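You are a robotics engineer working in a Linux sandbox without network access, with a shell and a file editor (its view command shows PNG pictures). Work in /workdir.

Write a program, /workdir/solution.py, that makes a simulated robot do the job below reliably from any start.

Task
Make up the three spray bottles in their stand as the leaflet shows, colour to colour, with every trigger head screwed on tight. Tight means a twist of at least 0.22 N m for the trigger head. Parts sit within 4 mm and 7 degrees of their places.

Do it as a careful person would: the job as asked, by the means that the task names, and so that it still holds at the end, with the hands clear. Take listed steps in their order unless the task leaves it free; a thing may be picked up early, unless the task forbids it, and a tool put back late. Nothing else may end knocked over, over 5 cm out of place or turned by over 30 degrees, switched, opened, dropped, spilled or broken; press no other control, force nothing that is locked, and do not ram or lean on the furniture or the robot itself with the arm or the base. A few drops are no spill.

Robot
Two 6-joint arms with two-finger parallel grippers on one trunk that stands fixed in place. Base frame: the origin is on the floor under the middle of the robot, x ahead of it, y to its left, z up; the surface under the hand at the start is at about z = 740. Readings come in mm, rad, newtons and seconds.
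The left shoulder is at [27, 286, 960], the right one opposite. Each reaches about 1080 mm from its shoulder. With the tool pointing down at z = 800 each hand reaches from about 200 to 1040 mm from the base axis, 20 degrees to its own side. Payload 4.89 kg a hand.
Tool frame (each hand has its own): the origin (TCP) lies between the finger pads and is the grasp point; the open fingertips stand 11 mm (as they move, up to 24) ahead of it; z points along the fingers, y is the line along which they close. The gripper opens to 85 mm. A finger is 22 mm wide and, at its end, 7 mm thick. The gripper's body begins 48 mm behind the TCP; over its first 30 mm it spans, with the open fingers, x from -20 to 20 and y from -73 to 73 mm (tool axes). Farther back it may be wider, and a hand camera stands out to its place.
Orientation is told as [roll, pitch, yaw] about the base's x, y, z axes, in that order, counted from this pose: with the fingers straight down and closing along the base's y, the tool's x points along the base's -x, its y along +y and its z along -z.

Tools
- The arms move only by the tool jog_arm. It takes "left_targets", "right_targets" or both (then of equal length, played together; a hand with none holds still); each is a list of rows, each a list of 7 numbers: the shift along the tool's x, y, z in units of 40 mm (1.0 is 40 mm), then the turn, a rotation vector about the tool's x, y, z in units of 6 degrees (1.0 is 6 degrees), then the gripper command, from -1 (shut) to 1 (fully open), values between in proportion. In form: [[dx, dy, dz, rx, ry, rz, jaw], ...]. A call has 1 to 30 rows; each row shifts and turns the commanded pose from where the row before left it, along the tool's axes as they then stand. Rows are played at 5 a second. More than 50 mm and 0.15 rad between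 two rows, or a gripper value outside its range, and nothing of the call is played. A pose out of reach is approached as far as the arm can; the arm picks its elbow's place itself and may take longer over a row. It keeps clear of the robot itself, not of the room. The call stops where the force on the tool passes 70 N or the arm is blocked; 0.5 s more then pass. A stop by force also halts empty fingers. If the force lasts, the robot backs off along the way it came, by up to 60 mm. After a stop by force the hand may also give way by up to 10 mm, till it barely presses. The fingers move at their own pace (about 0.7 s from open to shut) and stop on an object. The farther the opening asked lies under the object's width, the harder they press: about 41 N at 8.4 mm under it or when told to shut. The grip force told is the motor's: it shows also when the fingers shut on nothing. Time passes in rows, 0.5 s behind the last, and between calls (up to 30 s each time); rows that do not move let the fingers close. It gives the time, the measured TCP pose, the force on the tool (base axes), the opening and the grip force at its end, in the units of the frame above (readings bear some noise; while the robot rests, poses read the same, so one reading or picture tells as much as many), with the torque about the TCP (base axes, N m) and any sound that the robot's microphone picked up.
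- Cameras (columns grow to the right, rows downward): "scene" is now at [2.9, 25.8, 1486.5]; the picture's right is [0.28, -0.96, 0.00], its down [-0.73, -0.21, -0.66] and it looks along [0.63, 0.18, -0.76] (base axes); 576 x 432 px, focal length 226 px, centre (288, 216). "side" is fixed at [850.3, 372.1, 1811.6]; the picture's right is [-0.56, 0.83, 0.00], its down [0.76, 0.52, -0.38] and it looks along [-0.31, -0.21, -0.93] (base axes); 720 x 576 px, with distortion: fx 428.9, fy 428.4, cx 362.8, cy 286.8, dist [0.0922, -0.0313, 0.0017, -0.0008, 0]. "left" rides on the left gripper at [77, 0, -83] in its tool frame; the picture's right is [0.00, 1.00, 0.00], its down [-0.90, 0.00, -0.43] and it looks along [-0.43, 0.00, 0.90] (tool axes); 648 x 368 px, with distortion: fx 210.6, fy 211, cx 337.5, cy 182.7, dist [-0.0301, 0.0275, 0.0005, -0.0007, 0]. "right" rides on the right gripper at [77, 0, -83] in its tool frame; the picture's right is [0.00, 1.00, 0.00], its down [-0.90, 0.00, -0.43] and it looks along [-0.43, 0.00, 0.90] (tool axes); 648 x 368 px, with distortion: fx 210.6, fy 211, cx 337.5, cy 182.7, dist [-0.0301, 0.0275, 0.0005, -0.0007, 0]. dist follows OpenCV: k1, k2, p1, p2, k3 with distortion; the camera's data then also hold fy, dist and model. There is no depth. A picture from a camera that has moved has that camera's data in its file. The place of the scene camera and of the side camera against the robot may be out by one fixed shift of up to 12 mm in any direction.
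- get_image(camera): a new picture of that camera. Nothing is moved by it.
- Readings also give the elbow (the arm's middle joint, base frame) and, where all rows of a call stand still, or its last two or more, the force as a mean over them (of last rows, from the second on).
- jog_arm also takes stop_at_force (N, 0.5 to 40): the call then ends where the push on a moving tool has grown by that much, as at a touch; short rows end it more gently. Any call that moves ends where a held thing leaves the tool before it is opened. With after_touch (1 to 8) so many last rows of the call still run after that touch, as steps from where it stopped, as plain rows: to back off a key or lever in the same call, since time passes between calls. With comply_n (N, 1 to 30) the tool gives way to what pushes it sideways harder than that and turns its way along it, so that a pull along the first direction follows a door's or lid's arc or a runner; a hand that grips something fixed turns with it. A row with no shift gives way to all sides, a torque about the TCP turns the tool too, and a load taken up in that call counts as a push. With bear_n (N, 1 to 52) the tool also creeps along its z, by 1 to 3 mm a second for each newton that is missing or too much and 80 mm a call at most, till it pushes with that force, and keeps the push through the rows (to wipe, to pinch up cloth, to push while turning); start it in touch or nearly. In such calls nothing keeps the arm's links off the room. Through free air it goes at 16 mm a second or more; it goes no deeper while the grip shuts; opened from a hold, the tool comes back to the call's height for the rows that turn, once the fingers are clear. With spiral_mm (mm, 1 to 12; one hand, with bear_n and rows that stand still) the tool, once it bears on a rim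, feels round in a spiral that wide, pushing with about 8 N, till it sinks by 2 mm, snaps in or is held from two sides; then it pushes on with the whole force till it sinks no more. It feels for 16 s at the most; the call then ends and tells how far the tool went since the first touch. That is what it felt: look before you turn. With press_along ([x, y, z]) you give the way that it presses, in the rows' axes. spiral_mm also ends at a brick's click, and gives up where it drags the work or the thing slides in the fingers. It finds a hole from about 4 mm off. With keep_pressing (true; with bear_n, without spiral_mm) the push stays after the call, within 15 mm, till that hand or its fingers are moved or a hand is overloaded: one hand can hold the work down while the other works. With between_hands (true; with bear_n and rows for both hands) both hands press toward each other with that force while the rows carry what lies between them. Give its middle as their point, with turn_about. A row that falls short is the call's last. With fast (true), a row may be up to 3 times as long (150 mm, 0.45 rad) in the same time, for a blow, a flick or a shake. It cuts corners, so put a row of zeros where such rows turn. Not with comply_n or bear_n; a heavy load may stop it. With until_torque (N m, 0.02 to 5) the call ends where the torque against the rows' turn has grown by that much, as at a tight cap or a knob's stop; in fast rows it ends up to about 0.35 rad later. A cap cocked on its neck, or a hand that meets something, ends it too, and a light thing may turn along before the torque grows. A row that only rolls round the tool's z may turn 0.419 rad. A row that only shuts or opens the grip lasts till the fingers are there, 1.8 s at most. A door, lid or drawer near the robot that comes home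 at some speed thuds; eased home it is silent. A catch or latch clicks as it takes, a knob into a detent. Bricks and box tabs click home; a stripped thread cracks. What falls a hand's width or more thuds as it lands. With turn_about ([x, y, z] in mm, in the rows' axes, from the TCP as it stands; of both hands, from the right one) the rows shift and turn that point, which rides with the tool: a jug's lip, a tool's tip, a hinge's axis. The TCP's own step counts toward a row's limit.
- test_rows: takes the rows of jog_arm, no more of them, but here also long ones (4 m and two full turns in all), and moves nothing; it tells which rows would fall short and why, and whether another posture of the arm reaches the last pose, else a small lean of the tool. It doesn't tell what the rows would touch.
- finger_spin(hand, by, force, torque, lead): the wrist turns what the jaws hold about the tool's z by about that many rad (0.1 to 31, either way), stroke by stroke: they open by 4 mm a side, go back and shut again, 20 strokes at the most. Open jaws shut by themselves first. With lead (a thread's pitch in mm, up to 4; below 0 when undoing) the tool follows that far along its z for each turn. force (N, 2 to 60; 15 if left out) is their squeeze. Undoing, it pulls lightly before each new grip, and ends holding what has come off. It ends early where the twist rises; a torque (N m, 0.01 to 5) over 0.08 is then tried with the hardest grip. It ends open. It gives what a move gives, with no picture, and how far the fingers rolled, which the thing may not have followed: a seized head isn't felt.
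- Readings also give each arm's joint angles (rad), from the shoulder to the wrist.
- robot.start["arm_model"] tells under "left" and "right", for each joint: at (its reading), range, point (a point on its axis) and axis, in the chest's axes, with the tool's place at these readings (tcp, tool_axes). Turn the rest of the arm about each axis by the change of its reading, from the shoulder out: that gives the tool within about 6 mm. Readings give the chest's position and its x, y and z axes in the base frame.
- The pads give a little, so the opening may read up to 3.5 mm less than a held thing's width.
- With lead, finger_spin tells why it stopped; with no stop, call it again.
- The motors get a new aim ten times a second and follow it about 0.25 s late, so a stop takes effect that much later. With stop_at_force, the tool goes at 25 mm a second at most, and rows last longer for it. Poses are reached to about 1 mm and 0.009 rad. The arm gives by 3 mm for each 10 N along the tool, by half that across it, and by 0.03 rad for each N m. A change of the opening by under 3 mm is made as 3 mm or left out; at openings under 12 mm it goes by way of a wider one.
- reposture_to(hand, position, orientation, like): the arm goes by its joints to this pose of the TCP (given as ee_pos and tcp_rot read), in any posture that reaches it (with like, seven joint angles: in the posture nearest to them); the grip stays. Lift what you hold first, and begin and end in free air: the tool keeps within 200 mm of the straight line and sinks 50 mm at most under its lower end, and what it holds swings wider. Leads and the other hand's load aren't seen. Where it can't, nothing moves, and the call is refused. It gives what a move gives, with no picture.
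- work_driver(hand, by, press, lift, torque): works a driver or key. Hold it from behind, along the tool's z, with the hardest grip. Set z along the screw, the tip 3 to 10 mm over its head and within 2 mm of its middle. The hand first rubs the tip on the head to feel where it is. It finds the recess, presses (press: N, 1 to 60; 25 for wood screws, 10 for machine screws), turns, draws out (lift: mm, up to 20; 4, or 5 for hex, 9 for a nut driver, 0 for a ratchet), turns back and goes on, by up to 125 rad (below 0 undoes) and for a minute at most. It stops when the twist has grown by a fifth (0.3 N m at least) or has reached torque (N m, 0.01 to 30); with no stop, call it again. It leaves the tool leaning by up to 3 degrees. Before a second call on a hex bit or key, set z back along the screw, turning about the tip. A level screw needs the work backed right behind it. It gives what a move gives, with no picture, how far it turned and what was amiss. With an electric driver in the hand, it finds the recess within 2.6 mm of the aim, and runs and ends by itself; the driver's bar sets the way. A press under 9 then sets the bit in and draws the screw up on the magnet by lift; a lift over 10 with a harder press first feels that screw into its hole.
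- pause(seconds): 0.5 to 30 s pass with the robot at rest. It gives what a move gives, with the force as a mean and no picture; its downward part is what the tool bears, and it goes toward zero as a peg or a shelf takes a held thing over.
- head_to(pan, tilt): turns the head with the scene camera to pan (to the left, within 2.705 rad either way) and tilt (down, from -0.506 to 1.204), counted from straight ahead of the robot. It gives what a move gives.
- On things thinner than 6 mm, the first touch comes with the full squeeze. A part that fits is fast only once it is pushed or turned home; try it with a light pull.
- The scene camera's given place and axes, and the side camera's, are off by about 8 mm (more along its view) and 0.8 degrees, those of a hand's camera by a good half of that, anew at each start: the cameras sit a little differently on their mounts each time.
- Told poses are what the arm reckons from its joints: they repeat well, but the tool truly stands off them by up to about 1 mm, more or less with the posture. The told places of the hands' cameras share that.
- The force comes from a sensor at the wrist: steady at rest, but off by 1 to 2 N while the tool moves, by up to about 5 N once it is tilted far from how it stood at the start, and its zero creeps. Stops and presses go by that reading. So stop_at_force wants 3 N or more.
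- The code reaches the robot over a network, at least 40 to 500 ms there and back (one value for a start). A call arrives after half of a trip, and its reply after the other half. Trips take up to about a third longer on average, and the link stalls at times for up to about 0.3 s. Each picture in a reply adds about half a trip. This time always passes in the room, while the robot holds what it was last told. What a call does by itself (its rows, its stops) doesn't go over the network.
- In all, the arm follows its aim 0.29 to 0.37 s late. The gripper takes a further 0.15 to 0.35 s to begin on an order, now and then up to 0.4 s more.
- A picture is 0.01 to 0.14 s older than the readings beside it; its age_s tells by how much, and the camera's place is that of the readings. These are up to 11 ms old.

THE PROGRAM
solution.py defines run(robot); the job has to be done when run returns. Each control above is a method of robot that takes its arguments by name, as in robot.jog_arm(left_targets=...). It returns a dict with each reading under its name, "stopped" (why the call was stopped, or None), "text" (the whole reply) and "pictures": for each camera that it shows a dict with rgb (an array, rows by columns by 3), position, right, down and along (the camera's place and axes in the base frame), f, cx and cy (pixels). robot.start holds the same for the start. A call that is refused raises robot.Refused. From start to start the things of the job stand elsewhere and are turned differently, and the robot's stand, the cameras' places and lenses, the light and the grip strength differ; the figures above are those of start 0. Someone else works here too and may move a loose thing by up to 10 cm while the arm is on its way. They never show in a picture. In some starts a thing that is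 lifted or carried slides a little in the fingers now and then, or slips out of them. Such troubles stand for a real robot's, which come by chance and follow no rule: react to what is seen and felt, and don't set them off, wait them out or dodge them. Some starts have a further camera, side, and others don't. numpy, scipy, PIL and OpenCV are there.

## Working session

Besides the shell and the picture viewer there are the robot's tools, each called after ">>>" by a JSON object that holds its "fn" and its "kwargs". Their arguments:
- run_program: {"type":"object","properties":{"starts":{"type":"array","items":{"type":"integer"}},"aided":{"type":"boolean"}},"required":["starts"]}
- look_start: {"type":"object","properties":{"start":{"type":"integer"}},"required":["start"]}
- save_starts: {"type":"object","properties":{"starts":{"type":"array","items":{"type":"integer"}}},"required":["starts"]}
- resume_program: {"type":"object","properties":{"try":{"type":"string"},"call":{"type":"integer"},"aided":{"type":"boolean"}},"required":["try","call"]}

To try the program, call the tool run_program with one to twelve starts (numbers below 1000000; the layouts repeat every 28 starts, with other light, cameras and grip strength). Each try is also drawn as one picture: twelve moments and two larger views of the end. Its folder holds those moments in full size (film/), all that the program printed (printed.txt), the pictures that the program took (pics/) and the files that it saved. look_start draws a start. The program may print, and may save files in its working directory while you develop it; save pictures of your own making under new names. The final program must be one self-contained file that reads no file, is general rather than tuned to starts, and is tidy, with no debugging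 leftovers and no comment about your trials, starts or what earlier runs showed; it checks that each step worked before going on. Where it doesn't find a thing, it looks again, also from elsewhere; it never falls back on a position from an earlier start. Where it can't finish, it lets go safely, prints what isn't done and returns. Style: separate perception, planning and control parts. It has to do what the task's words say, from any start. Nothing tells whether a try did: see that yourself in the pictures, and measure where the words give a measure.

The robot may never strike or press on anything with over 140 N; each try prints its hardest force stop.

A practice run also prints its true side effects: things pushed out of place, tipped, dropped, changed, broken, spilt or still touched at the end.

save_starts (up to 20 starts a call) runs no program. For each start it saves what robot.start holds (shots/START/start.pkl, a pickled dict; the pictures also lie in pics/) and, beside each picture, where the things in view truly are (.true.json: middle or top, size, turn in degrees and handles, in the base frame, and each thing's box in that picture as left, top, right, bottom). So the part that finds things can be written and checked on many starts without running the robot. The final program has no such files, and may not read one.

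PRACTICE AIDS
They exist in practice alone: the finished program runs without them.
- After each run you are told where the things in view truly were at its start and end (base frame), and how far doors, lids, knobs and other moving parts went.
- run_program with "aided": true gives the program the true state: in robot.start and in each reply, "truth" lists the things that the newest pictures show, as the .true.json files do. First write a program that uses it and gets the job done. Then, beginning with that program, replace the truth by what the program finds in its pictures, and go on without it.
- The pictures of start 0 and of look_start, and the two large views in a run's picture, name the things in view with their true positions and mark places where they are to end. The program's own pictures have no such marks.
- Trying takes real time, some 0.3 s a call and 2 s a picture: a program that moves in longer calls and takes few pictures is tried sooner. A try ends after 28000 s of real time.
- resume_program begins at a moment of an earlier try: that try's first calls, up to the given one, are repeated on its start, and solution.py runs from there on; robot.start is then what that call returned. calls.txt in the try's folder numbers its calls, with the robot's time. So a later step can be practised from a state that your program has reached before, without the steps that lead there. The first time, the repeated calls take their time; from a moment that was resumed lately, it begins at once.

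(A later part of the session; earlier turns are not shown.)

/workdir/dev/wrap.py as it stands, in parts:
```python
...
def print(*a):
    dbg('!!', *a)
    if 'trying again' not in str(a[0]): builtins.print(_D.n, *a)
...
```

```bash
cd /workdir; python3 - <<'E'
import cv2,glob,numpy as np
fs=sorted(glob.glob('runs/051_*/film.png'))+sorted(glob.glob('runs/052_*/film.png'))
print(cv2.imread(fs[0]).shape)
t=[]
for f in fs:
    im=cv2.imread(f)[400:600,960:1280].copy()
    im=cv2.resize(im,None,fx=1.4,fy=1.4,interpolation=cv2.INTER_CUBIC)
    cv2.putText(im,f.split('/')[1][-3:],(5,270),0,0.7,(0,255,255),2)
    t.append(im)
cv2.imwrite('/tmp/ends.png',np.vstack([np.hstack(t[i:i+4]) for i in range(0,16,4)]))
E
ls runs/052_start850 runs/052_start850/film; ls runs/052_start850/pics | wc -l; cat runs/052_start850/printed.txt
```

```text
(1000, 1280, 3)
runs/052_start850:
calls.txt
film
film.png
pics
printed.txt
solution.py

runs/052_start850/film:
00_0s.png
01_49s.png
02_85s.png
03_174s.png
04_292s.png
05_414s.png
06_635s.png
07_837s.png
08_1034s.png
09_1275s.png
10_1492s.png
11_1783s.png
586
blue head: it slipped out of the fingers; trying again
blue head: it slipped out of the fingers; trying again
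Giving up: the blue head is nowhere to be seen
Not done: blue head
```

View /tmp/ends.png

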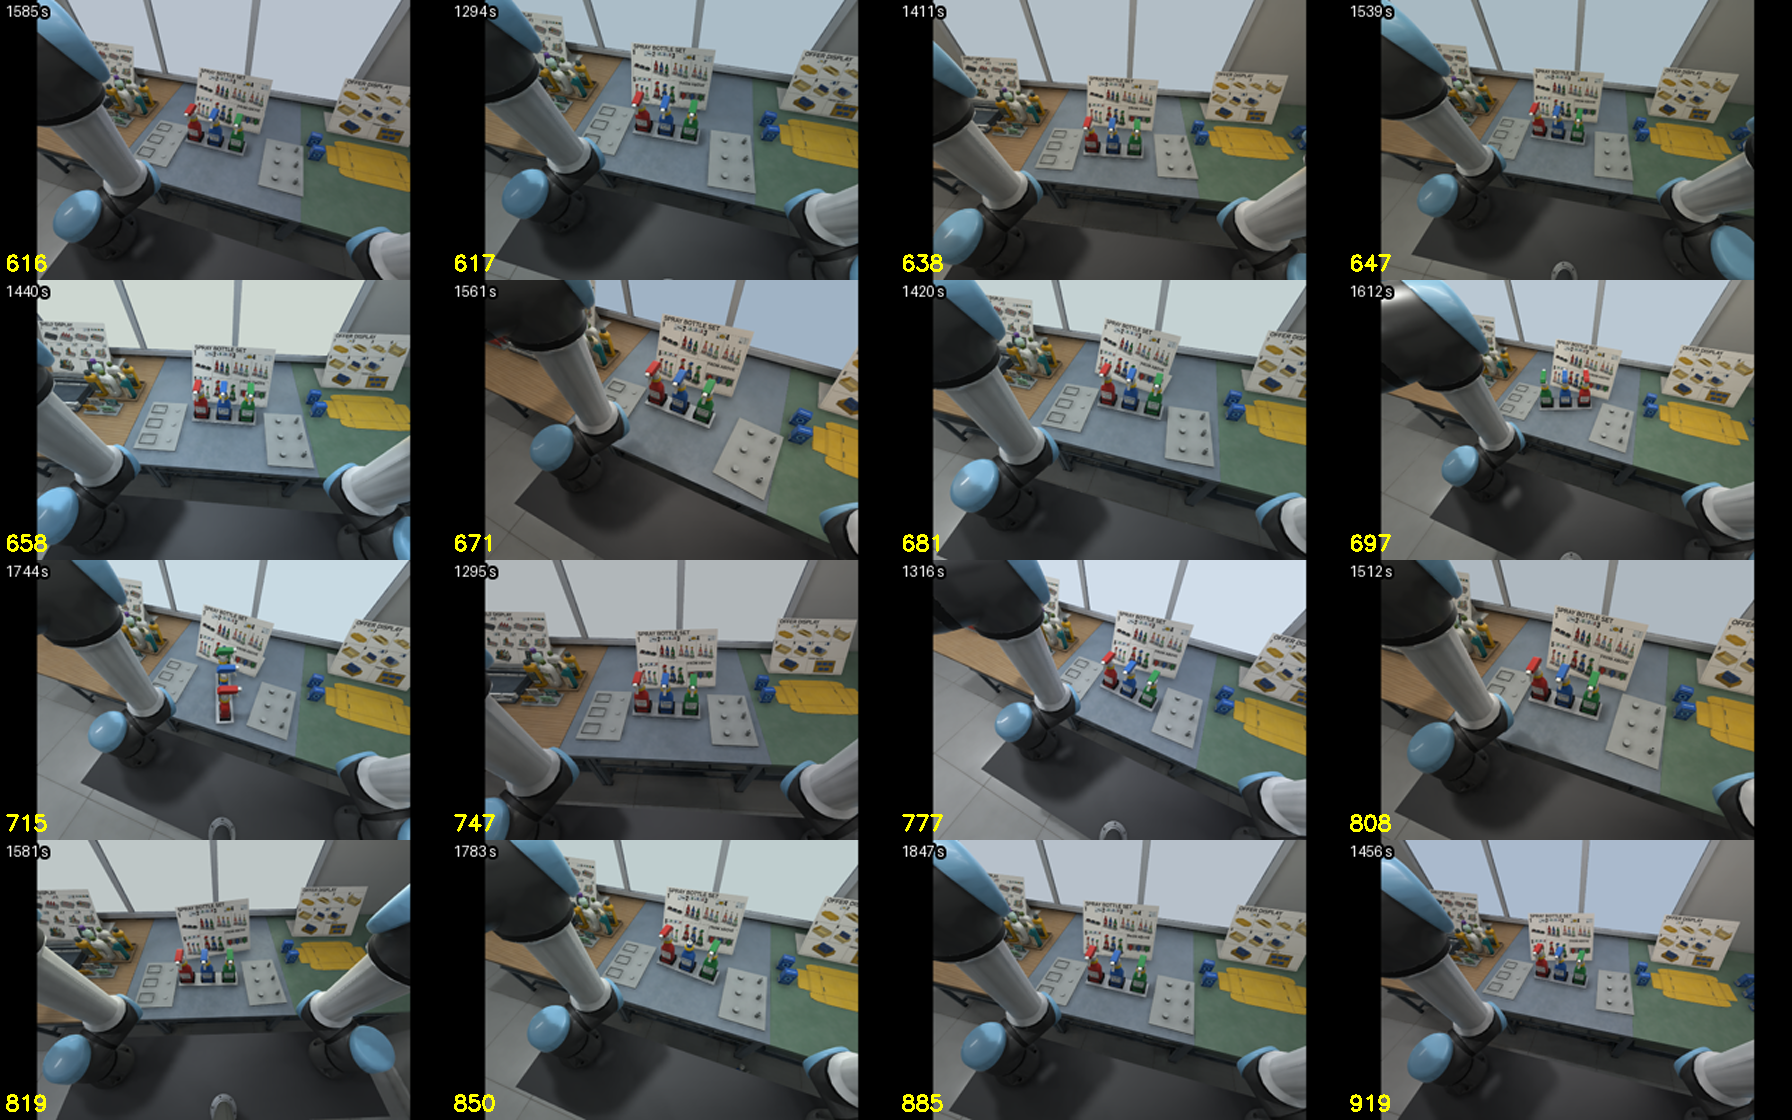

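View /workdir/runs/052_start850/film.png

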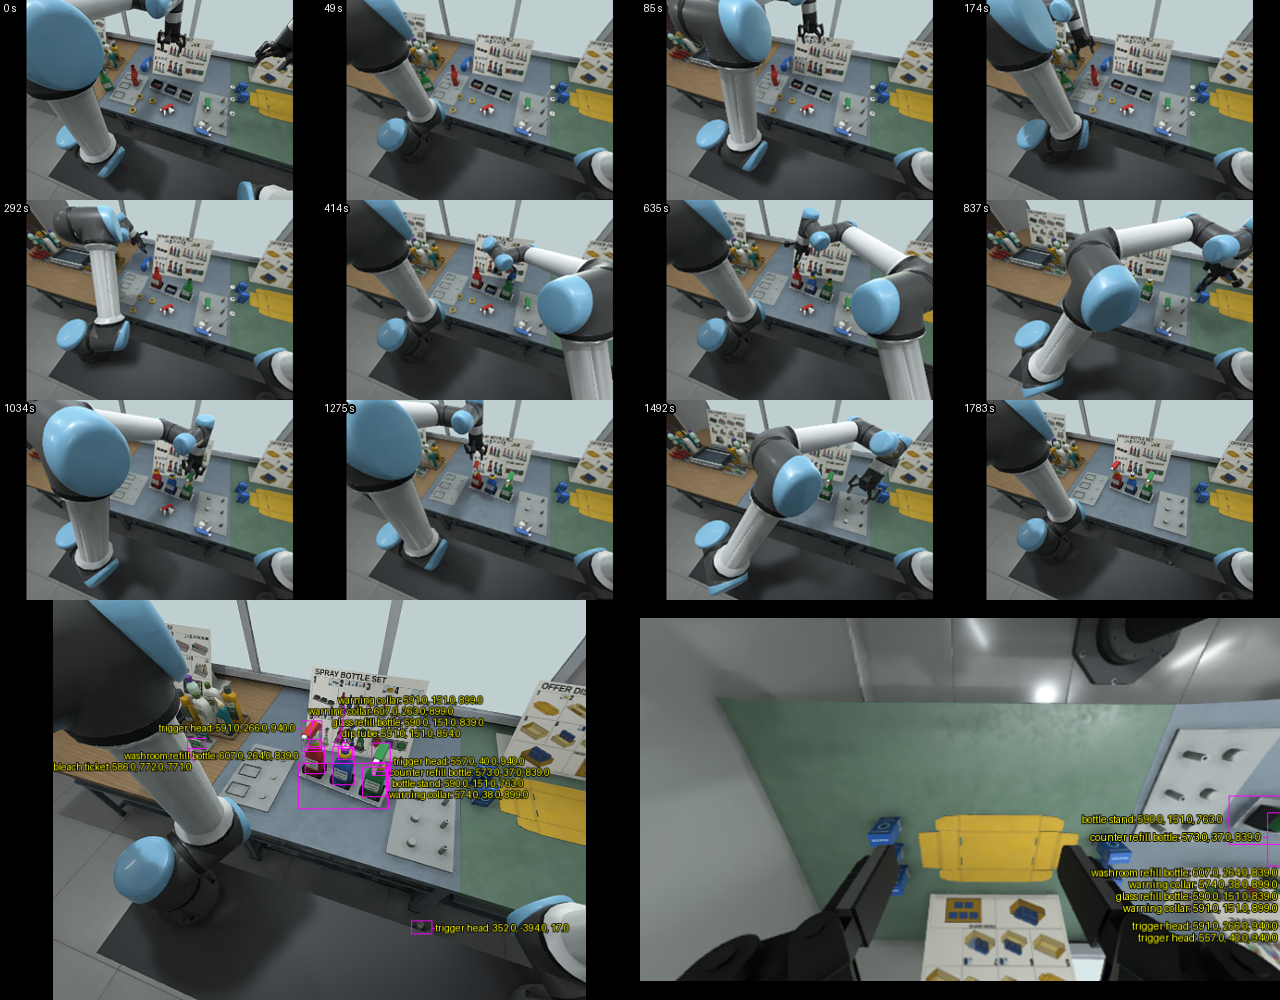

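```bash
cd /workdir; cat dev/cl.py; echo; sed -n '770,900p' runs/052_start850/calls.txt | cut -c1-200
```

```text
"""views of a clean (unlogged) run"""
from rp import *
class Clean:
    def __init__(s,run):
        s.dir=glob.glob(f'/workdir/runs/{run}')[0]
        fs=sorted((f for f in glob.glob(s.dir+'/pics/*.png') if not os.path.basename(f).startswith('000_')),key=lambda f:int(os.path.basename(f).split('_')[0]))
        s.files={int(os.path.basename(f).split('_')[0]):f for f in fs}
        s.cams={}
        for k in ('left','right'):
            N=[n for n,f in s.files.items() if k in f][:3*len(SURVEY[k])]
            s.cams[k]=Camera(s.pic(N[0])); s.cams[k].calibrate([s.view(n) for i,n in enumerate(N) if i%3<2])
    def pic(s,n):
        p=json.load(open(s.files[n][:-4]+'.json')); p['rgb']=cv2.imread(s.files[n])[:,:,::-1].copy(); return p
    def view(s,n,opening=85):
        p=s.pic(n); return View(s.cams['left' if 'left' in s.files[n] else 'right'],p,tool_of(p),opening)

770 1366.4 s get_image
771 1367.5 s jog_arm
772 1367.7 s get_image
773 1369.4 s test_rows
774 1369.7 s test_rows
775 1375.4 s jog_arm
776 1377.0 s jog_arm
777 1377.2 s get_image
778 1378.3 s jog_arm
779 1383.2 s jog_arm
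780 1383.5 s get_image
781 1384.6 s jog_arm
782 1388.2 s jog_arm
783 1388.4 s get_image
784 1390.1 s jog_arm
785 1392.5 s jog_arm
786 1393.0 s test_rows
787 1394.9 s jog_arm
788 1396.5 s jog_arm
789 1397.5 s jog_arm
790 1397.8 s test_rows
791 1399.6 s jog_arm
792 1401.6 s jog_arm
793 1401.8 s get_image
794 1402.9 s jog_arm
795 1403.1 s get_image
796 1404.1 s jog_arm
797 1404.3 s get_image
798 1408.6 s test_rows
799 1414.6 s jog_arm
800 1414.8 s test_rows
801 1420.3 s jog_arm
802 1421.9 s jog_arm
803 1422.1 s get_image
804 1423.2 s jog_arm
805 1423.4 s get_image
806 1424.5 s jog_arm
807 1424.6 s get_image
808 1432.0 s test_rows
809 1438.4 s jog_arm
810 1438.6 s test_rows
811 1442.6 s jog_arm
812 1443.7 s jog_arm
813 1443.9 s get_image
814 1445.0 s jog_arm
815 1445.2 s get_image
816 1446.3 s jog_arm
817 1446.5 s get_image
818 1455.7 s test_rows
819 1459.7 s jog_arm
820 1460.0 s test_rows
821 1467.0 s jog_arm
822 1468.0 s jog_arm
823 1468.2 s get_image
824 1469.2 s jog_arm
825 1469.4 s get_image
826 1470.5 s jog_arm
827 1470.7 s get_image
828 1479.8 s test_rows
829 1482.5 s jog_arm
830 1483.5 s jog_arm
831 1483.7 s get_image
832 1484.8 s jog_arm
833 1484.9 s get_image
834 1486.0 s jog_arm
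835 1486.2 s get_image
836 1492.2 s test_rows
837 1493.6 s jog_arm
838 1493.8 s get_image
839 1494.8 s jog_arm
840 1495.0 s get_image
841 1497.0 s jog_arm
842 1497.2 s get_image
843 1502.9 s test_rows
844 1505.7 s jog_arm
845 1506.7 s jog_arm
846 1506.9 s get_image
847 1508.0 s jog_arm
848 1508.2 s get_image
849 1509.4 s jog_arm
850 1509.5 s get_image
851 1518.3 s test_rows
852 1523.1 s jog_arm
853 1524.0 s jog_arm
854 1524.3 s test_rows
855 1528.6 s jog_arm
856 1529.6 s jog_arm
857 1529.8 s get_image
858 1531.0 s jog_arm
859 1531.3 s get_image
860 1532.3 s jog_arm
861 1532.5 s get_image
862 1539.8 s test_rows
863 1542.0 s jog_arm
864 1543.0 s jog_arm
865 1543.2 s get_image
866 1544.2 s jog_arm
867 1544.4 s get_image
868 1545.5 s jog_arm
869 1545.6 s get_image
870 1552.6 s test_rows
871 1557.3 s jog_arm
872 1557.5 s get_image
873 1558.6 s jog_arm
874 1558.8 s get_image
875 1559.9 s jog_arm
876 1560.0 s get_image
877 1569.1 s test_rows
878 1573.3 s jog_arm
879 1574.2 s jog_arm
880 1574.4 s get_image
881 1575.5 s jog_arm
882 1575.7 s get_image
883 1576.8 s jog_arm
884 1577.0 s get_image
885 1582.3 s test_rows
886 1584.5 s jog_arm
887 1584.7 s get_image
888 1585.8 s jog_arm
889 1586.0 s get_image
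890 1587.1 s jog_arm
891 1587.2 s get_image
892 1596.0 s test_rows
893 1599.7 s jog_arm
894 1599.9 s test_rows
895 1603.5 s jog_arm
896 1604.5 s jog_arm
897 1604.7 s get_image
898 1605.7 s jog_arm
899 1605.9 s get_image
900 1607.0 s jog_arm
```

```bash
cd /workdir; wc -l dev/p[0-9]_*.py; grep -n "^class \|^def \|    def " solution.py | cut -c1-110
```

```text
    93 dev/p1_common.py
   136 dev/p2_shapes.py
   683 dev/p3_perception.py
   481 dev/p4_planning.py
   136 dev/p5_control.py
   593 dev/p6_job.py
  2122 total
31:def shift(x=0.0, y=0.0, z=0.0):
38:def turn(x=0.0, y=0.0, z=0.0):
45:def inverse(pose):
49:def apply(pose, points):
53:def unit(vectors):
57:def wrap(degrees, period=360.0):
62:def yaw_of(pose):
66:def tilt_of(pose):
70:def rotation_between(a, b):
75:def gap(a, b):
80:def blend(a, b, share):
86:def tool_pose(place, yaw=0.0, pitch=0.0, roll=0.0):
91:def fingertip(opening):
103:def outline(half_x, half_y, corner, z):
110:def lathe(*sections):
115:def block(xs, ys, zs):
120:def slab(half_width, *profile):
125:class Shape:
131:    def __init__(self, *pieces):
141:    def planes(self):
144:    def distances(self, points):
148:    def lattice(self, step, border=0.0):
155:    def skin(self, step):
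167:def thinned(points, step):
172:def bottle_shape(colour):
180:def head_shape(colour):
190:def collar_shape():
196:def stand_shape():
219:def gripper_shape(opening):
236:class Camera:
239:    def __init__(self, picture):
251:    def rays(self, pixels):
255:    def calibrate(self, views):
269:        def misses(error, pairs):
292:class View:
295:    def __init__(self, camera, picture, tool, opening):
304:    def settle(self):
315:    def clear(self):
321:    def rgb(self):
325:    def without(self, shape, pose):
331:    def told_in(self, frame):
338:    def project(self, points):
343:    def cover(self, shape, pose, border):
351:    def shows(self, pixels):
356:    def overexposed(self, pixels):
361:    def likeness(self, colour):
379:    def weighted(self, colour):
385:    def flattened(self, colour, plane, size):
391:def sample(image, pixels):
396:def contour(shape, pose, view, spacing=2.0):
421:    def painted(offset):
430:def find_edges(view, spots, normals, colours, reach):
453:def fit(shape, guess, views, play=(30, 30, 30, 20, 20, 20), reaches=(6, 4, 3, 2, 2, 2), axes=np.eye(3), pi
487:def nearest_views(views, point, count):
489:    def remoteness(view):
495:def level_plane(low, step, height):
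500:class Volume:
505:    def __init__(self, views, low, high):
510:    def slice(self, colour, level):
516:    def contrast(self, colour, inside, around):
526:    def search(self, part, count=12):
541:def resting(shape, tilt, yaws, height=4.0):
548:def stereo(first, second):
588:def relief(triplets):
602:def read_marks(pose, views):
628:class Part:
631:    def __init__(self, kind, colour, shape):
644:    def lose(self, near, dropped=False):
650:    def middle(self):
653:    def rests(self):
666:    def template(self):
673:    def uncovered(self, points, pose):
681:class Scene:
688:    def __init__(self):
698:    def take_in(self, triplets):
703:    def find_parts(self, views):
710:    def seek(self, part, views, place, reach):
717:    def apart(self, points, border):
726:    def sift_clutter(self):
733:    def find_spots(self, views):
744:    def brink(self, x):
748:    def flanges(self):
759:    def search(self, part, views, volume):
768:    def choose(self, part, views, guesses, tries=None):
770:        def underside(pose):
789:    def vacant(self, part, pose):
795:    def set_pose(self, part, pose):
803:    def match(self, part, guess, views):
821:    def look_closely(self, part, triplet):
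832:    def still_there(self, part, view, earlier):
844:    def with_load(self, part):
853:    def sight_seat(self, seat, views, trusting):
869:    def frame_shown(self, seat, views):
875:    def sits(self, part, target, views):
884:    def plugged(pose, view):
890:def held_grasp(part, grasp, views, squash=1.0, spin=0.5):
899:    def slid(drop, swing, play):
919:class Kinematics:
922:    def __init__(self, model, chest):
936:    def solve(self, poses):
958:    def plane(pan):
963:    def forward(self, joints):
968:        def ray(angle):
983:    def chain(self, pose):
991:def hand_spheres(opening):
1003:def segment_distances(points, start, end):
1009:class Grip:
1018:    def __init__(self, frame, width, opening, squeeze, azimuths, leans, cost=0.0, deepest=-9, seating=Tru
1077:class Move:
1090:    def spheres(self):
1095:    def masked(self, views):
1100:    def hover(self):
1104:class Space:
1110:    def __init__(self, scene):
1113:    def obstacles(self, without):
1127:    def distances(obstacles, points, farthest):
1131:    def room(self, obstacles, arm, joints, spheres):
1157:class Planner:
1160:    def __init__(self, scene, arms):
1164:    def shun(self, pose):
1169:    def above_table(poses, spheres):
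1173:    def price(self, obstacles, arm, stations, spheres):
1192:    def price_handling(self, obstacles, arm, grip, tools, rises):
1202:    def way_out(self, obstacles, part, pose):
1209:        def crowding(way):
1215:    def moves(self, part, pose, targets, seat):
1249:    def places(self, part, pose, tilt):
1266:    def lying(part, pose):
1274:    def next_move(self, part, pose, seat, targets, stops=2):
1293:    def viewpoint(self, point, distance, arms, spheres, subject, toward):
1314:    def twist_room(arm, sense):
1320:    def peek(self, move, hover):
1327:    def routes(self, arm, start, goal, spheres, carried=None):
1331:        def waypoints():
1343:    def escapes(self, obstacles, arm, pose, spheres):
1358:    def arch(self, obstacles, arm, ends, spheres):
1378:    def raised(kinematics, pose, height):
1388:    def in_rows(poses):
1400:class Trouble(Exception):
1404:class Blocked(Trouble):
1408:class Failure(Exception):
1412:class Arm:
1415:    def __init__(self, robot, side):
1425:    def note(self, reply):
1433:    def view(self):
1440:    def views(self, poses):
1449:    def rows(self, poses):
1455:    def jog(self, poses, **options):
1459:    def can_follow(self, path):
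1468:    def follow(self, path, **options):
1486:    def excursion(self):
1493:    def is_at(self, pose, millimetres, degrees):
1496:    def feel_to(self, goal, force=5.0):
1504:    def rise(self, height):
1507:    def set_opening(self, width):
1514:    def load(self):
1519:    def twisting(self):
1524:    def gripping(self):
1527:    def holds(self, grip):
1554:class Job:
1557:    def __init__(self, robot):
1568:    def do(self):
1578:    def use(self, arm):
1584:    def held_by(self, arm):
1587:    def travel(self, arm, goal, onward=()):
1606:    def survey(self):
1626:    def look(self, point, distance, arm=None, subject=None, toward=UP):
1644:    def examine(self, part, point, arm):
1654:    def find(self, part):
1677:    def find_on_seat(self, part):
1695:    def find_stand(self):
1705:    def read_stand(self):
1722:    def seats(self, part):
1730:    def targets(self, part, seat):
1739:    def plan(self, part, seat):
1743:    def plan_surely(self, part, seat):
1758:    def choose_work(self, parts):
1770:    def fit_all(self, parts):
1793:    def advance(self, part, seat):
1821:    def take(self, move, views):
1853:    def lift(self, move):
1863:    def check_hold(self):
1873:    def approach(self, move):
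1885:    def inspect(self, move):
1899:    def aim(self, move, warily):
1930:    def put(self, move):
1952:    def release(self, move):
1963:    def check_seat(self, move):
1972:    def let_go(self):
1990:    def twist(self, move, angle, step, pitch=THREAD_PITCH, **options):
1996:        def pose(by):
2006:    def regrip(self, move, sense):
2019:    def unscrew(self, move):
2038:    def set_on_anew(self, move, angle):
2049:    def start_thread(self, move):
2067:    def tighten(self, move):
2082:    def screw_on(self, move):
2101:    def finish(self):
2111:    def park(self):
2115:def run(robot):
```

```bash
cd /workdir; sed -n '1005,1400p' solution.py
```

```text
    share = np.clip(((points - start) * run).sum(-1, keepdims=True) / (run ** 2).sum(-1, keepdims=True), 0, 1)
    return np.linalg.norm(points - start - share * run, axis=-1)


class Grip:
    """A way to pinch a part across the z axis of a frame in it, with the tool's poses in the part's frame that do it.

    The tool leans from that axis toward each azimuth, with the pads' lowest corner at the frame's origin.
    The jaws come with the opening, are shut to the squeeze, and then read the part's width.
    The pads go in deeper by the sink, even if they then touch what the part rests on.
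    For each pose, a spin turns a round part about its axis such that the tool leans toward +x.
    """

    def __init__(self, frame, width, opening, squeeze, azimuths, leans, cost=0.0, deepest=-9, seating=True, sink=0.0):
        self.width, self.opening, self.squeeze, self.seating, self.sink = width, opening, squeeze, seating, sink
        poses = []
        for azimuth, lean in itertools.product(azimuths, leans):
            side = -1 if lean < 0 else 1
            corner = max(np.interp(abs(lean), (0, 15, 30, 45, 60, 90), (11, 5, 3, 0, -3, -9)), deepest)
            poses.append(frame @ turn(z=azimuth) @ shift(side * corner)
                         @ turn(y=180 + lean) @ shift(side * 11, 0, -fingertip(width)))
        self.poses = np.array(poses)
        across, along = self.poses[:, :3, 1], self.poses[:, :3, 2]
        aside = np.where((np.cross(across, UP) * along).sum(1, keepdims=True) > 1e-6, -across, across)
        self.spins = np.array([turn(z=np.arctan2(x, y) / DEG) for x, y, _ in aside])
        self.leans = np.round([180 - tilt_of(pose) for pose in poses])
        self.costs = cost + np.abs(np.tile(leans, len(azimuths))) / 40


ALL_ROUND = range(0, 360, 15)
STEEP = (0, 15, -15, 30, -30)
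FLAT = (45, -45, 60, -60, 75, -75)
SIDEWAYS = (62, -62, 73, -73, 85, -85, 103, -103)
GRIPS = {
    "bottle": [  # by the neck, or by the body
        Grip(shift(z=143), 26.5, 48, 12, ALL_ROUND, STEEP + FLAT),
        Grip(shift(z=143), 26.5, 36, 12, ALL_ROUND, STEEP + FLAT, cost=2),
        Grip(shift(z=153), 26.5, 38, 12, ALL_ROUND, (90, -90, 105, -105, 118, -118), cost=5, seating=False),
        *[Grip(frame, width, width + 19, width - 6, azimuths, FLAT[2:], cost=6)
          for frame in (shift(z=75), shift(z=35) @ turn(x=180), shift(z=98) @ turn(x=180))
          for width, azimuths in ((43, (0, 180)), (65, (90, 270)))]],
    "collar": [  # from its narrow end, or from its wide one
        Grip(shift(z=-2.8), 43, 58, 36, ALL_ROUND, STEEP + (60,), sink=1.5),
        Grip(shift(z=-2.8), 43, 51, 36, ALL_ROUND, STEEP + (60,), cost=2, sink=1.5),
        Grip(shift(z=2.8) @ turn(x=180), 43, 55, 33, ALL_ROUND, STEEP + FLAT[:4] + (52, -52, 66, -66, 71, -71), 1)],
    "tube": [  # by the nub on its top, or by the rod; its thin flange must not be squeezed
        Grip(shift(z=163.8), 10, 20, 4, ALL_ROUND, STEEP),
        Grip(shift(z=163), 10, 20, 4, ALL_ROUND, FLAT[:4], cost=3, deepest=1),
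        Grip(shift(z=163), 10, 20, 4, ALL_ROUND, (75, -75, 88, -88), cost=1.5, deepest=-5),
        *[Grip(shift(z=z), 6, 18, 2, ALL_ROUND, (75, -75, 88, -88), cost, deepest=-4.5, seating=False)
          for z, cost in ((118, 4), (80, 5))]],
    "head": [  # by the body from above, by the cap from a side, or in other ways to turn it over
        Grip(shift(z=34.5), 28, 50, 14, (90, 270), STEEP),
        Grip(shift(z=34.5), 28, 39, 14, (90, 270), STEEP, cost=2),
        Grip(shift(z=2.5), 34, 45, 24, (0, 180), SIDEWAYS),
        Grip(shift(z=2.5), 34, 41, 24, (0, 180), SIDEWAYS, cost=2),
        Grip(shift(z=2.5), 34, 42, 24, (-15, 15, 165, 195), SIDEWAYS, cost=2),
        *[Grip(shift(-side * 8, 7, 33.3) @ turn(y=side * 90), 67, 80, 57, (90, 270), STEEP, cost=4, seating=False)
          for side in (1, -1)],
        Grip(shift(0, -10, 44), 28, 44, 14, (90, 270), SIDEWAYS, cost=6),
        Grip(shift(z=15) @ turn(x=180), 35, 48, 24, ALL_ROUND, STEEP + FLAT, cost=4, seating=False)]}
SEATING_LEAN = {"bottle": 30, "collar": 105, "tube": 90, "head": 105}  # the most that the tool leans over a seat
LIFTS = {"bottle": 35, "collar": 30, "tube": 55, "head": 40}  # from where a part is taken
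HOVERS = {"bottle": 47, "collar": 44, "tube": 172, "head": 40}  # over its seat
STAND_OFF = 80  # the length of the hand's straight way to a grasp
TIPPING = turn(y=-63)  # a collar that is let go like this drops the right way up
TURNED_OVER = {"collar": TIPPING, "head": turn(y=94)}
PARKING = {"left": tool_pose((380, 760, 1150)), "right": tool_pose((380, -700, 1150))}
TRIPLET = np.array([shift(), shift(0, 35, 0), shift(30, 17, 14)])  # the tool's places for three stereo pictures


@dataclasses.dataclass
class Move:
    """How an arm takes a part and where it puts it: on its seat, or on the table if the seat is None."""
    arm: object
    part: Part
    grip: Grip
    grasp: np.ndarray
    lift: np.ndarray
    target: np.ndarray
    seat: Part
    cost: float
    origin: np.ndarray = None

    @property
    def spheres(self):
        """Spheres that cover the hand and the part in it."""
        points = apply(inverse(self.grasp), self.part.shape.skin(12))
        return np.vstack([hand_spheres(self.grip.width), np.c_[points, np.tile((0, 12), (len(points), 1))]])

    def masked(self, views):
        """Views from the holding hand, leaving out what the part covers."""
        return [view.without(self.part.shape, view.tool @ inverse(self.grasp)) for view in views]

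    @property
    def hover(self):
        return (HOVERS if self.seat else LIFTS)[self.part.kind]


class Space:
    """The free space over the table. Whatever isn't a part is taken to be solid down to the table.

    While one arm moves, the other one is taken to be parked, unless it holds something.
    """

    def __init__(self, scene):
        self.scene, self.clutter, self.columns = scene, None, None

    def obstacles(self, without):
        """Search trees of the points on all that stands on the table, but for one part."""
        scene = self.scene
        if scene.clutter is not self.clutter:
            self.clutter = scene.clutter
            tops = self.clutter[np.argsort(-self.clutter[:, 2]), :3]
            tops = tops[np.unique(np.round(tops[:, :2] / 3), axis=0, return_index=True)[1]]
            columns = np.vstack([tops[tops[:, 2] - depth > TABLE] - depth * UP for depth in range(0, 300, 7)])
            self.columns = cKDTree(columns[scene.apart(columns, 5)], balanced_tree=False)
        skins = [apply(part.pose, part.shape.skin(4)) for part in scene.parts
                 if part is not without and part.pose is not None]
        return [self.columns, cKDTree(np.vstack(skins), balanced_tree=False)]

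    @staticmethod
    def distances(obstacles, points, farthest):
        """How far each point is from the nearest obstacle; infinity beyond the farthest."""
        return np.minimum.reduce([tree.query(points, distance_upper_bound=farthest)[0] for tree in obstacles])

    def room(self, obstacles, arm, joints, spheres):
        """For each posture and each sphere of hand, load and wrist: its room (mm), and what it should have."""
        poses, links = arm.kinematics.forward(joints)
        elbow, first, second, third = np.moveaxis(links, 1, 0)
        forearm = [0.8 * first + 0.2 * elbow, 0.6 * first + 0.4 * elbow]
        centres = np.einsum("nij,kj->nki", poses[:, :3, :3], spheres[:, :3]) + poses[:, None, :3, 3]
        centres = np.concatenate([centres, np.stack([third, second, first, (first + second) / 2, *forearm], 1)], 1)
        radii, wanted = np.r_[spheres[:, 3], 65, 65, 65, 55, 55, 55], np.r_[spheres[:, 4], [25] * 6]
        room = np.empty(centres.shape[:2])
        for small, farthest in (radii < 20, 52), (radii >= 20, 100):
            room[:, small] = self.distances(obstacles, centres[:, small], farthest) - radii[small]
        over_table = centres[..., 2] - TABLE - radii
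        room = np.minimum(room, np.where(radii > 15, over_table, 5 * (over_table - 1)))
        base, aside = arm.kinematics.base, second - first
        other = arm.other.kinematics.chain(arm.other.pose if arm.other.gripping else PARKING[arm.other.side])
        hand = np.flatnonzero((spheres[:, 3] > 15) & (spheres[:, 2] > -160))
        bulky = np.flatnonzero(radii[:len(spheres) + 2] > 15)
        capsules = [(elbow, first, 44, hand), (base + aside, elbow + aside, 58, bulky), (base, base + aside, 66, bulky),
                    (base, base * (1, 1, 0), 85, bulky), (UP, 1500 * UP, 110, bulky)]
        capsules += [(start, end, 80, np.flatnonzero(radii > 12)) for start, end in zip(other, other[1:])]
        for start, end, radius, which in capsules:
            reach = segment_distances(centres[:, which], start[..., None, :], end[..., None, :])
            room[:, which] = np.minimum(room[:, which], reach - radius - np.minimum(radii[which], 50))
        return np.minimum(room, 30), wanted


class Planner:
    """Chooses grasps, places, viewpoints and routes that keep clear of what the scene holds."""

    def __init__(self, scene, arms):
        self.scene, self.arms, self.space = scene, arms, Space(scene)
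        self.shunned = []

    def shun(self, pose):
        """Makes poses like one that didn't work out dearer."""
        self.shunned.append(pose)

    @staticmethod
    def above_table(poses, spheres):
        """A quick test of whether the hand stays out of the table in these poses."""
        return (poses[..., 2, :3] @ spheres[:, :3].T - spheres[:, 3]).min(-1) + poses[..., 2, 3] > TABLE - 2

    def price(self, obstacles, arm, stations, spheres):
        """What it costs to pass each list of tool poses: nothing with room to spare, infinity if it can't be done."""
        joints, slack = arm.kinematics.solve(stations)
        slack = np.where(np.ptp(joints[..., 5], axis=1) < 2, slack.min(1), -1)
        costs = np.full(len(stations), np.inf)
        able = np.flatnonzero((slack > 0) & self.above_table(stations, spheres).all(1))
        room = np.full((len(able), 1), np.inf)
        for station in range(stations.shape[1]):
            if len(able):
                here, wanted = self.space.room(obstacles, arm, joints[able, station], spheres)
                able, room = able[here.min(1) > -2], np.minimum(room, here)[here.min(1) > -2]
        if len(able):
            crowding = (np.maximum(1 - room / wanted, 0) ** 2).sum(1) + 8 * np.maximum(1 - room.min(1) / 2, 0) ** 2
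            costs[able] = crowding + 3 * np.maximum(1 - slack[able] / 0.3, 0) ** 2
        for pose in self.shunned:
            near = np.linalg.norm(stations[..., :3, 3] - pose[:3, 3], axis=-1) < 25
            costs += 6 * (near & ((stations[..., :3, :3] * pose[:3, :3]).sum((-1, -2)) > 2.85)).any(1)
        return costs

    def price_handling(self, obstacles, arm, grip, tools, rises):
        """The cost of the open hand's way to each of these tool poses, and of the shut hand's way up."""
        ways = np.array([shift(z=-back) for back in (0, 10, 25, 50, STAND_OFF)])
        costs = self.price(obstacles, arm, tools[:, None] @ ways, hand_spheres(grip.opening))
        able = np.isfinite(costs)
        steps = np.vstack([np.linspace(a, b, 3) for a, b in zip([np.zeros(3), *rises], rises)])
        raised = np.array([shift(*step) for step in steps]) @ tools[able, None]
        costs[able] += self.price(obstacles, arm, raised, hand_spheres(grip.width)) / 2
        return costs

    def way_out(self, obstacles, part, pose):
        """The shifts that bring a part clear: straight up, or first along its axis from under something."""
        rise, along = LIFTS[part.kind] * UP, pose[:3, 2] * (1, 1, 0)
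        ways = [[rise]] + [[6 * UP, 6 * UP + far * along, rise + far * along] for far in (-50, 50, -100, 100)]
        skin = apply(pose, part.shape.skin(6))
        skin = skin[skin[:, 2] > pose[2, 3] + 45] if part.kind == "tube" and tilt_of(pose) < 20 else skin

        def crowding(way):
            steps = np.vstack([np.linspace(a, b, 5)[1:] for a, b in zip([np.zeros(3), *way], way)])
            return (self.space.distances(obstacles, skin + steps[:, None], 4) < 3).sum() + 25 * len(way)

        return np.array(min(ways, key=crowding))

    def moves(self, part, pose, targets, seat):
        """Ways to bring a part from this pose to each of the targets, the cheapest first."""
        obstacles = self.space.obstacles(part)
        lift, hover = self.way_out(obstacles, part, pose), (HOVERS if seat else LIFTS)[part.kind]
        steepest = 0 if part.seat else SEATING_LEAN[part.kind] if seat else 180
        best = {}
        for arm, grip in itertools.product(self.arms, GRIPS[part.kind]):
            usable = np.flatnonzero(grip.leans <= steepest)
            if not len(usable) or (seat and not grip.seating):
                continue
            picks = grip.costs[usable] + self.price_handling(obstacles, arm, grip, pose @ grip.poses[usable], lift)
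            order = np.argsort(picks)
            pairs = [(index, target) for index in order[np.isfinite(picks[order])] for target in range(len(targets))]
            if not pairs or picks.min() > 3 + min((move.cost for move in best.values()), default=np.inf):
                continue
            index, target = np.array(pairs).T
            goals = targets[target] @ grip.spins[usable[index]] if part.round else targets[target]
            tools = goals @ grip.poses[usable[index]]
            joints, slack = arm.kinematics.solve(tools)
            travel = np.abs(joints - arm.kinematics.solve(pose @ grip.poses[usable[index]])[0]).sum(1) / 8
            realigning = 0.04 * target * (part.kind == "head" and seat is not None)
            risk = 0 if seat else 5 * self.scene.brink(goals[:, 0, 3])
            possible = (slack > 0) & (tools[:, 2, 2] < 0.3) & self.above_table(tools, hand_spheres(grip.opening))
            hopeful = np.where(possible, picks[index] + travel + realigning + risk, np.inf)
            tried = np.argsort(hopeful)[:min(np.isfinite(hopeful).sum(), 600)]
            if len(tried):
                costs = hopeful[tried] + self.price_handling(obstacles, arm, grip, tools[tried], [hover * UP])
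                for cost, k in zip(costs, tried):
                    place = tuple(apply(goals[k], part.shape.middle).round(-1))
                    if cost < (best[place].cost if place in best else np.inf):
                        grasp = shift(z=-grip.sink) @ grip.poses[usable[index[k]]]
                        best[place] = Move(arm, part, grip, grasp, lift, goals[k], seat, cost)
        return sorted(best.values(), key=lambda move: move.cost)

    def places(self, part, pose, tilt):
        """Poses on bare spots of the table in which a part has room, with this tilt."""
        rests = np.array(resting(part.shape, tilt, range(0, 360, 20), height=12 * (tilt is TIPPING)))
        obstacles = self.space.obstacles(part)
        spots = self.scene.spots[self.scene.spots[:, 2] > (42 if part.kind == "bottle" else 32)]
        room = self.space.distances(obstacles, np.c_[spots[:, :2], np.full(len(spots), TABLE + 40)], 130)
        way = np.linalg.norm(spots[:, :2] - pose[:2, 3], axis=1)
        merit = np.minimum(room, 130) + np.minimum(spots[:, 2], 60) - way / 6 - 60 * self.scene.brink(spots[:, 0])
        chosen = []
        for spot in spots[np.argsort(-merit), :2]:
            if len(chosen) < 14 and all(np.linalg.norm(spot - other) > 60 for other in chosen):
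                chosen.append(spot)
        poses = np.array([shift(*spot) @ rest for spot in chosen for rest in rests]).reshape(-1, 4, 4)
        skin = part.shape.skin(12)
        return poses[[self.space.distances(obstacles, apply(place, skin), 15).min() > 14 for place in poses]]

    @staticmethod
    def lying(part, pose):
        """The tilt with which a part that isn't upright is laid down elsewhere, much as it lies now."""
        if part.kind == "bottle":
            quarters = round(np.arctan2(-pose[2, 1], pose[2, 0]) / (90 * DEG))
            return turn(y=-90) @ turn(z=90 * quarters)
        round_ones = {"tube": turn(y=-86.4), "collar": turn(y=-tilt_of(pose))}
        return round_ones.get(part.kind, shift(*-pose[:3, 3]) @ pose)

    def next_move(self, part, pose, seat, targets, stops=2):
        """The first move on a part's way to its seat.

        If need be, it is first pulled into the open, and stood up. Of things that lie upside down, a head is laid on
        its side, and a collar is set on its rim, so far over that it drops the right way up.
        """
        upright = tilt_of(pose) < 30
        options = self.moves(part, pose, targets, seat)[:1] if upright or part.kind != "bottle" else []
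        righted = TURNED_OVER.get(part.kind, turn()) if tilt_of(pose) > 120 else turn()
        for left, tilt in enumerate([righted, self.lying(part, pose)][:min(stops, 1 if upright else 2)]):
            stable = part.kind != "tube" or tilt_of(tilt) > 75
            if stable and not part.seat and not any(option.cost < 12 for option in options):
                for move in self.moves(part, pose, self.places(part, pose, tilt), None)[:6]:
                    onward = self.next_move(part, move.target, seat, targets, left)
                    if onward:
                        options.append(dataclasses.replace(move, cost=move.cost + onward.cost + 2))
                        break
        return min(options, key=lambda move: move.cost, default=None)

    def viewpoint(self, point, distance, arms, spheres, subject, toward):
        """An arm and three tool poses from which it has a free sight of a point, near one of some directions."""
        toward = unit(np.reshape(toward, (-1, 3)))
        pitches = (-30, -15, 0, 15, 30) if toward[0, 2] > 0.6 else (-60, -45, -30, -15, 45, 60)
        sight = np.array([-0.30, 0, 0.954])
        poses = np.array([tool_pose(point, yaw, pitch, roll) @ shift(*-((77, 0, -83) + sight * distance * scale))
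                          for yaw in range(0, 360, 30) for pitch in pitches for roll in (-25, 0, 25)
                          for scale in (1, 1.4)])
        lines = np.einsum("nij,j->ni", poses[:, :3, :3], -sight)
        rays = point + lines[:, None] * np.arange(40, distance, 12)[:, None]
        hidden = np.maximum(1 - self.space.distances(self.space.obstacles(subject), rays, 25).min(1) / 25, 0)
        costs = 10 * hidden ** 2 + 8 * (1 - (lines @ toward.T).max(1)) + np.tile((0, 3), len(poses) // 2)
        obstacles, options = self.space.obstacles(None), []
        for arm in arms:
            travel = np.abs(arm.kinematics.solve(poses)[0] - arm.kinematics.solve(arm.pose)[0]).sum(1) / 6
            total = costs + travel + self.price(obstacles, arm, poses[:, None] @ TRIPLET, spheres + (0, 0, 0, 0, 20))
            options.append((total.min(), arm, poses[total.argmin()] @ TRIPLET))
        cost, arm, triplet = min(options, key=lambda option: option[0])
        return (arm, triplet) if np.isfinite(cost) else None

    @staticmethod
    def twist_room(arm, sense):
        """How many degrees the upright hand can still turn; a sense of -1 is clockwise from above."""
        roll = arm.kinematics.solve(arm.pose)[0][5]
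        direction = np.sign(wrap(arm.kinematics.solve(arm.pose @ turn(z=-sense))[0][5] - roll, 2 * np.pi))
        return (arm.kinematics.limits[5, 1] - direction * roll) / DEG

    def peek(self, move, hover):
        """A tool pose near the hovering one from which the camera sees past the held part."""
        poses = np.array([shift(z=rise) @ hover @ shift(x, y)
                          for x, y in ((-30, 50), (-30, -50), (0, 40), (0, -40), (0, 0)) for rise in (25, 0)])
        costs = self.price(self.space.obstacles(move.part), move.arm, poses[:, None], move.spheres)
        return poses[np.argmin(costs + np.arange(len(poses)) // 4)]

    def routes(self, arm, start, goal, spheres, carried=None):
        """Lists of tool poses that lead to a goal: directly, along the tool's z at either end, or round about."""
        obstacles = self.space.obstacles(carried)

        def waypoints():
            for leave, arrive in (0, 0), (0, 90), (90, 0), (90, 90), (160, 160):
                between = np.array([start @ shift(z=-leave), goal @ shift(z=-arrive)])
                if not leave + arrive or arm.kinematics.solve(between)[1].min() > 0:
                    yield between
            yield from zip(self.escapes(obstacles, arm, start, spheres), self.escapes(obstacles, arm, goal, spheres))

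        for between in waypoints():
            poses = self.arch(obstacles, arm, np.array([start, *between, goal]), spheres)
            if poses is not None:
                yield self.in_rows(poses)

    def escapes(self, obstacles, arm, pose, spheres):
        """A few high, upright and roomy poses to which the joints can turn evenly from this one."""
        start, limits = arm.kinematics.solve(pose)[0], arm.kinematics.limits
        ends = start + np.random.default_rng(0).normal(0, (0.25, 0.25, 0.35, 0.7, 0.6, 0.3), (800, 6))
        ends = ends[((ends > limits[:, 0]) & (ends < limits[:, 1])).all(1)]
        room = self.space.room(obstacles, arm, start[None], spheres)[0]
        least = np.minimum(room, 4) - 1
        for share in np.linspace(0.15, 1, 18) ** 2:
            if len(ends):
                room = self.space.room(obstacles, arm, start + share * (ends - start), spheres)[0]
                ends, room = ends[(room > least).all(1)], room[(room > least).all(1)]
        poses = arm.kinematics.forward(ends)[0]
        costs = 300 * poses[:, 2, 2] - np.minimum(poses[:, 2, 3], 1200) - 10 * room[:len(ends)].min(1)
        return poses[np.argsort(costs)[:4]]

    def arch(self, obstacles, arm, ends, spheres):
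        """Tool poses through four given ones, with the joints turning evenly: up from the second, down to the third."""
        kinematics, best = arm.kinematics, (np.inf, None)
        fixed = kinematics.solve(ends)[0]
        for height in ends[1:3, 2, 3].min() + np.array([0, 40, 80, 120, 170, 220, 280, 340, 400]):
            keys = [*fixed[:2], *(self.raised(kinematics, end, height) for end in ends[1:3]), *fixed[2:]]
            joints = np.vstack([np.linspace(a, b, int((np.abs(b - a) / (1, 1, 1, 2, 2, 4)).max() / 0.012) + 2)
                                for a, b in zip(keys, keys[1:])])
            poses = kinematics.forward(joints)[0]
            room = self.space.room(obstacles, arm, joints, spheres)[0]
            way = np.r_[0, np.cumsum(np.linalg.norm(np.diff(poses[:, :3, 3], axis=0), axis=1))][:, None]
            wanted = np.minimum(np.minimum(room[0] + 0.2 * way, room[-1] + 0.2 * (way[-1] - way)), 29)
            lack = np.linalg.norm(np.maximum(wanted - room, 0).max(0) * np.where(room.min(0) < 10, 3, 1))
            if lack < 0.9 * best[0] and (room > np.minimum(wanted, 4) - 2.5).all():
                best = lack, poses
            if best[0] < 6:
                break
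        return best[1]

    @staticmethod
    def raised(kinematics, pose, height):
        """The joint angles that hold the tool at this height over a pose, drawn in if that is out of reach."""
        inward, rise = unit((kinematics.base - pose[:3, 3]) * (1, 1, 0)), max(height - pose[2, 3], 0)
        poses = np.array([shift(*(share * rise * UP + pull * inward)) @ pose
                          for share in (1, 0.5) for pull in range(0, 2 * int(rise) + 1, 20)] + [pose])
        joints, slack = kinematics.solve(poses)
        alike = np.abs(joints - joints[-1]).max(1) < 2
        return joints[np.argmax(np.r_[(slack > 0)[:-1], True] & alike)]

    @staticmethod
    def in_rows(poses):
        """Fewer poses along the same path, about one row's length apart."""
        steps = [max(np.divide(gap(a, b), (40, 7))) for a, b in zip(poses, poses[1:])]
        lengths = np.r_[0, np.cumsum(steps)]
        stations = np.interp(np.linspace(0, lengths[-1], int(lengths[-1]) + 2)[1:], lengths, np.arange(len(poses)))
        return [blend(poses[int(k)], poses[min(int(k) + 1, len(poses) - 1)], k % 1) for k in stations]


# ======================================================================================
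# Control
# ======================================================================================

class Trouble(Exception):
```

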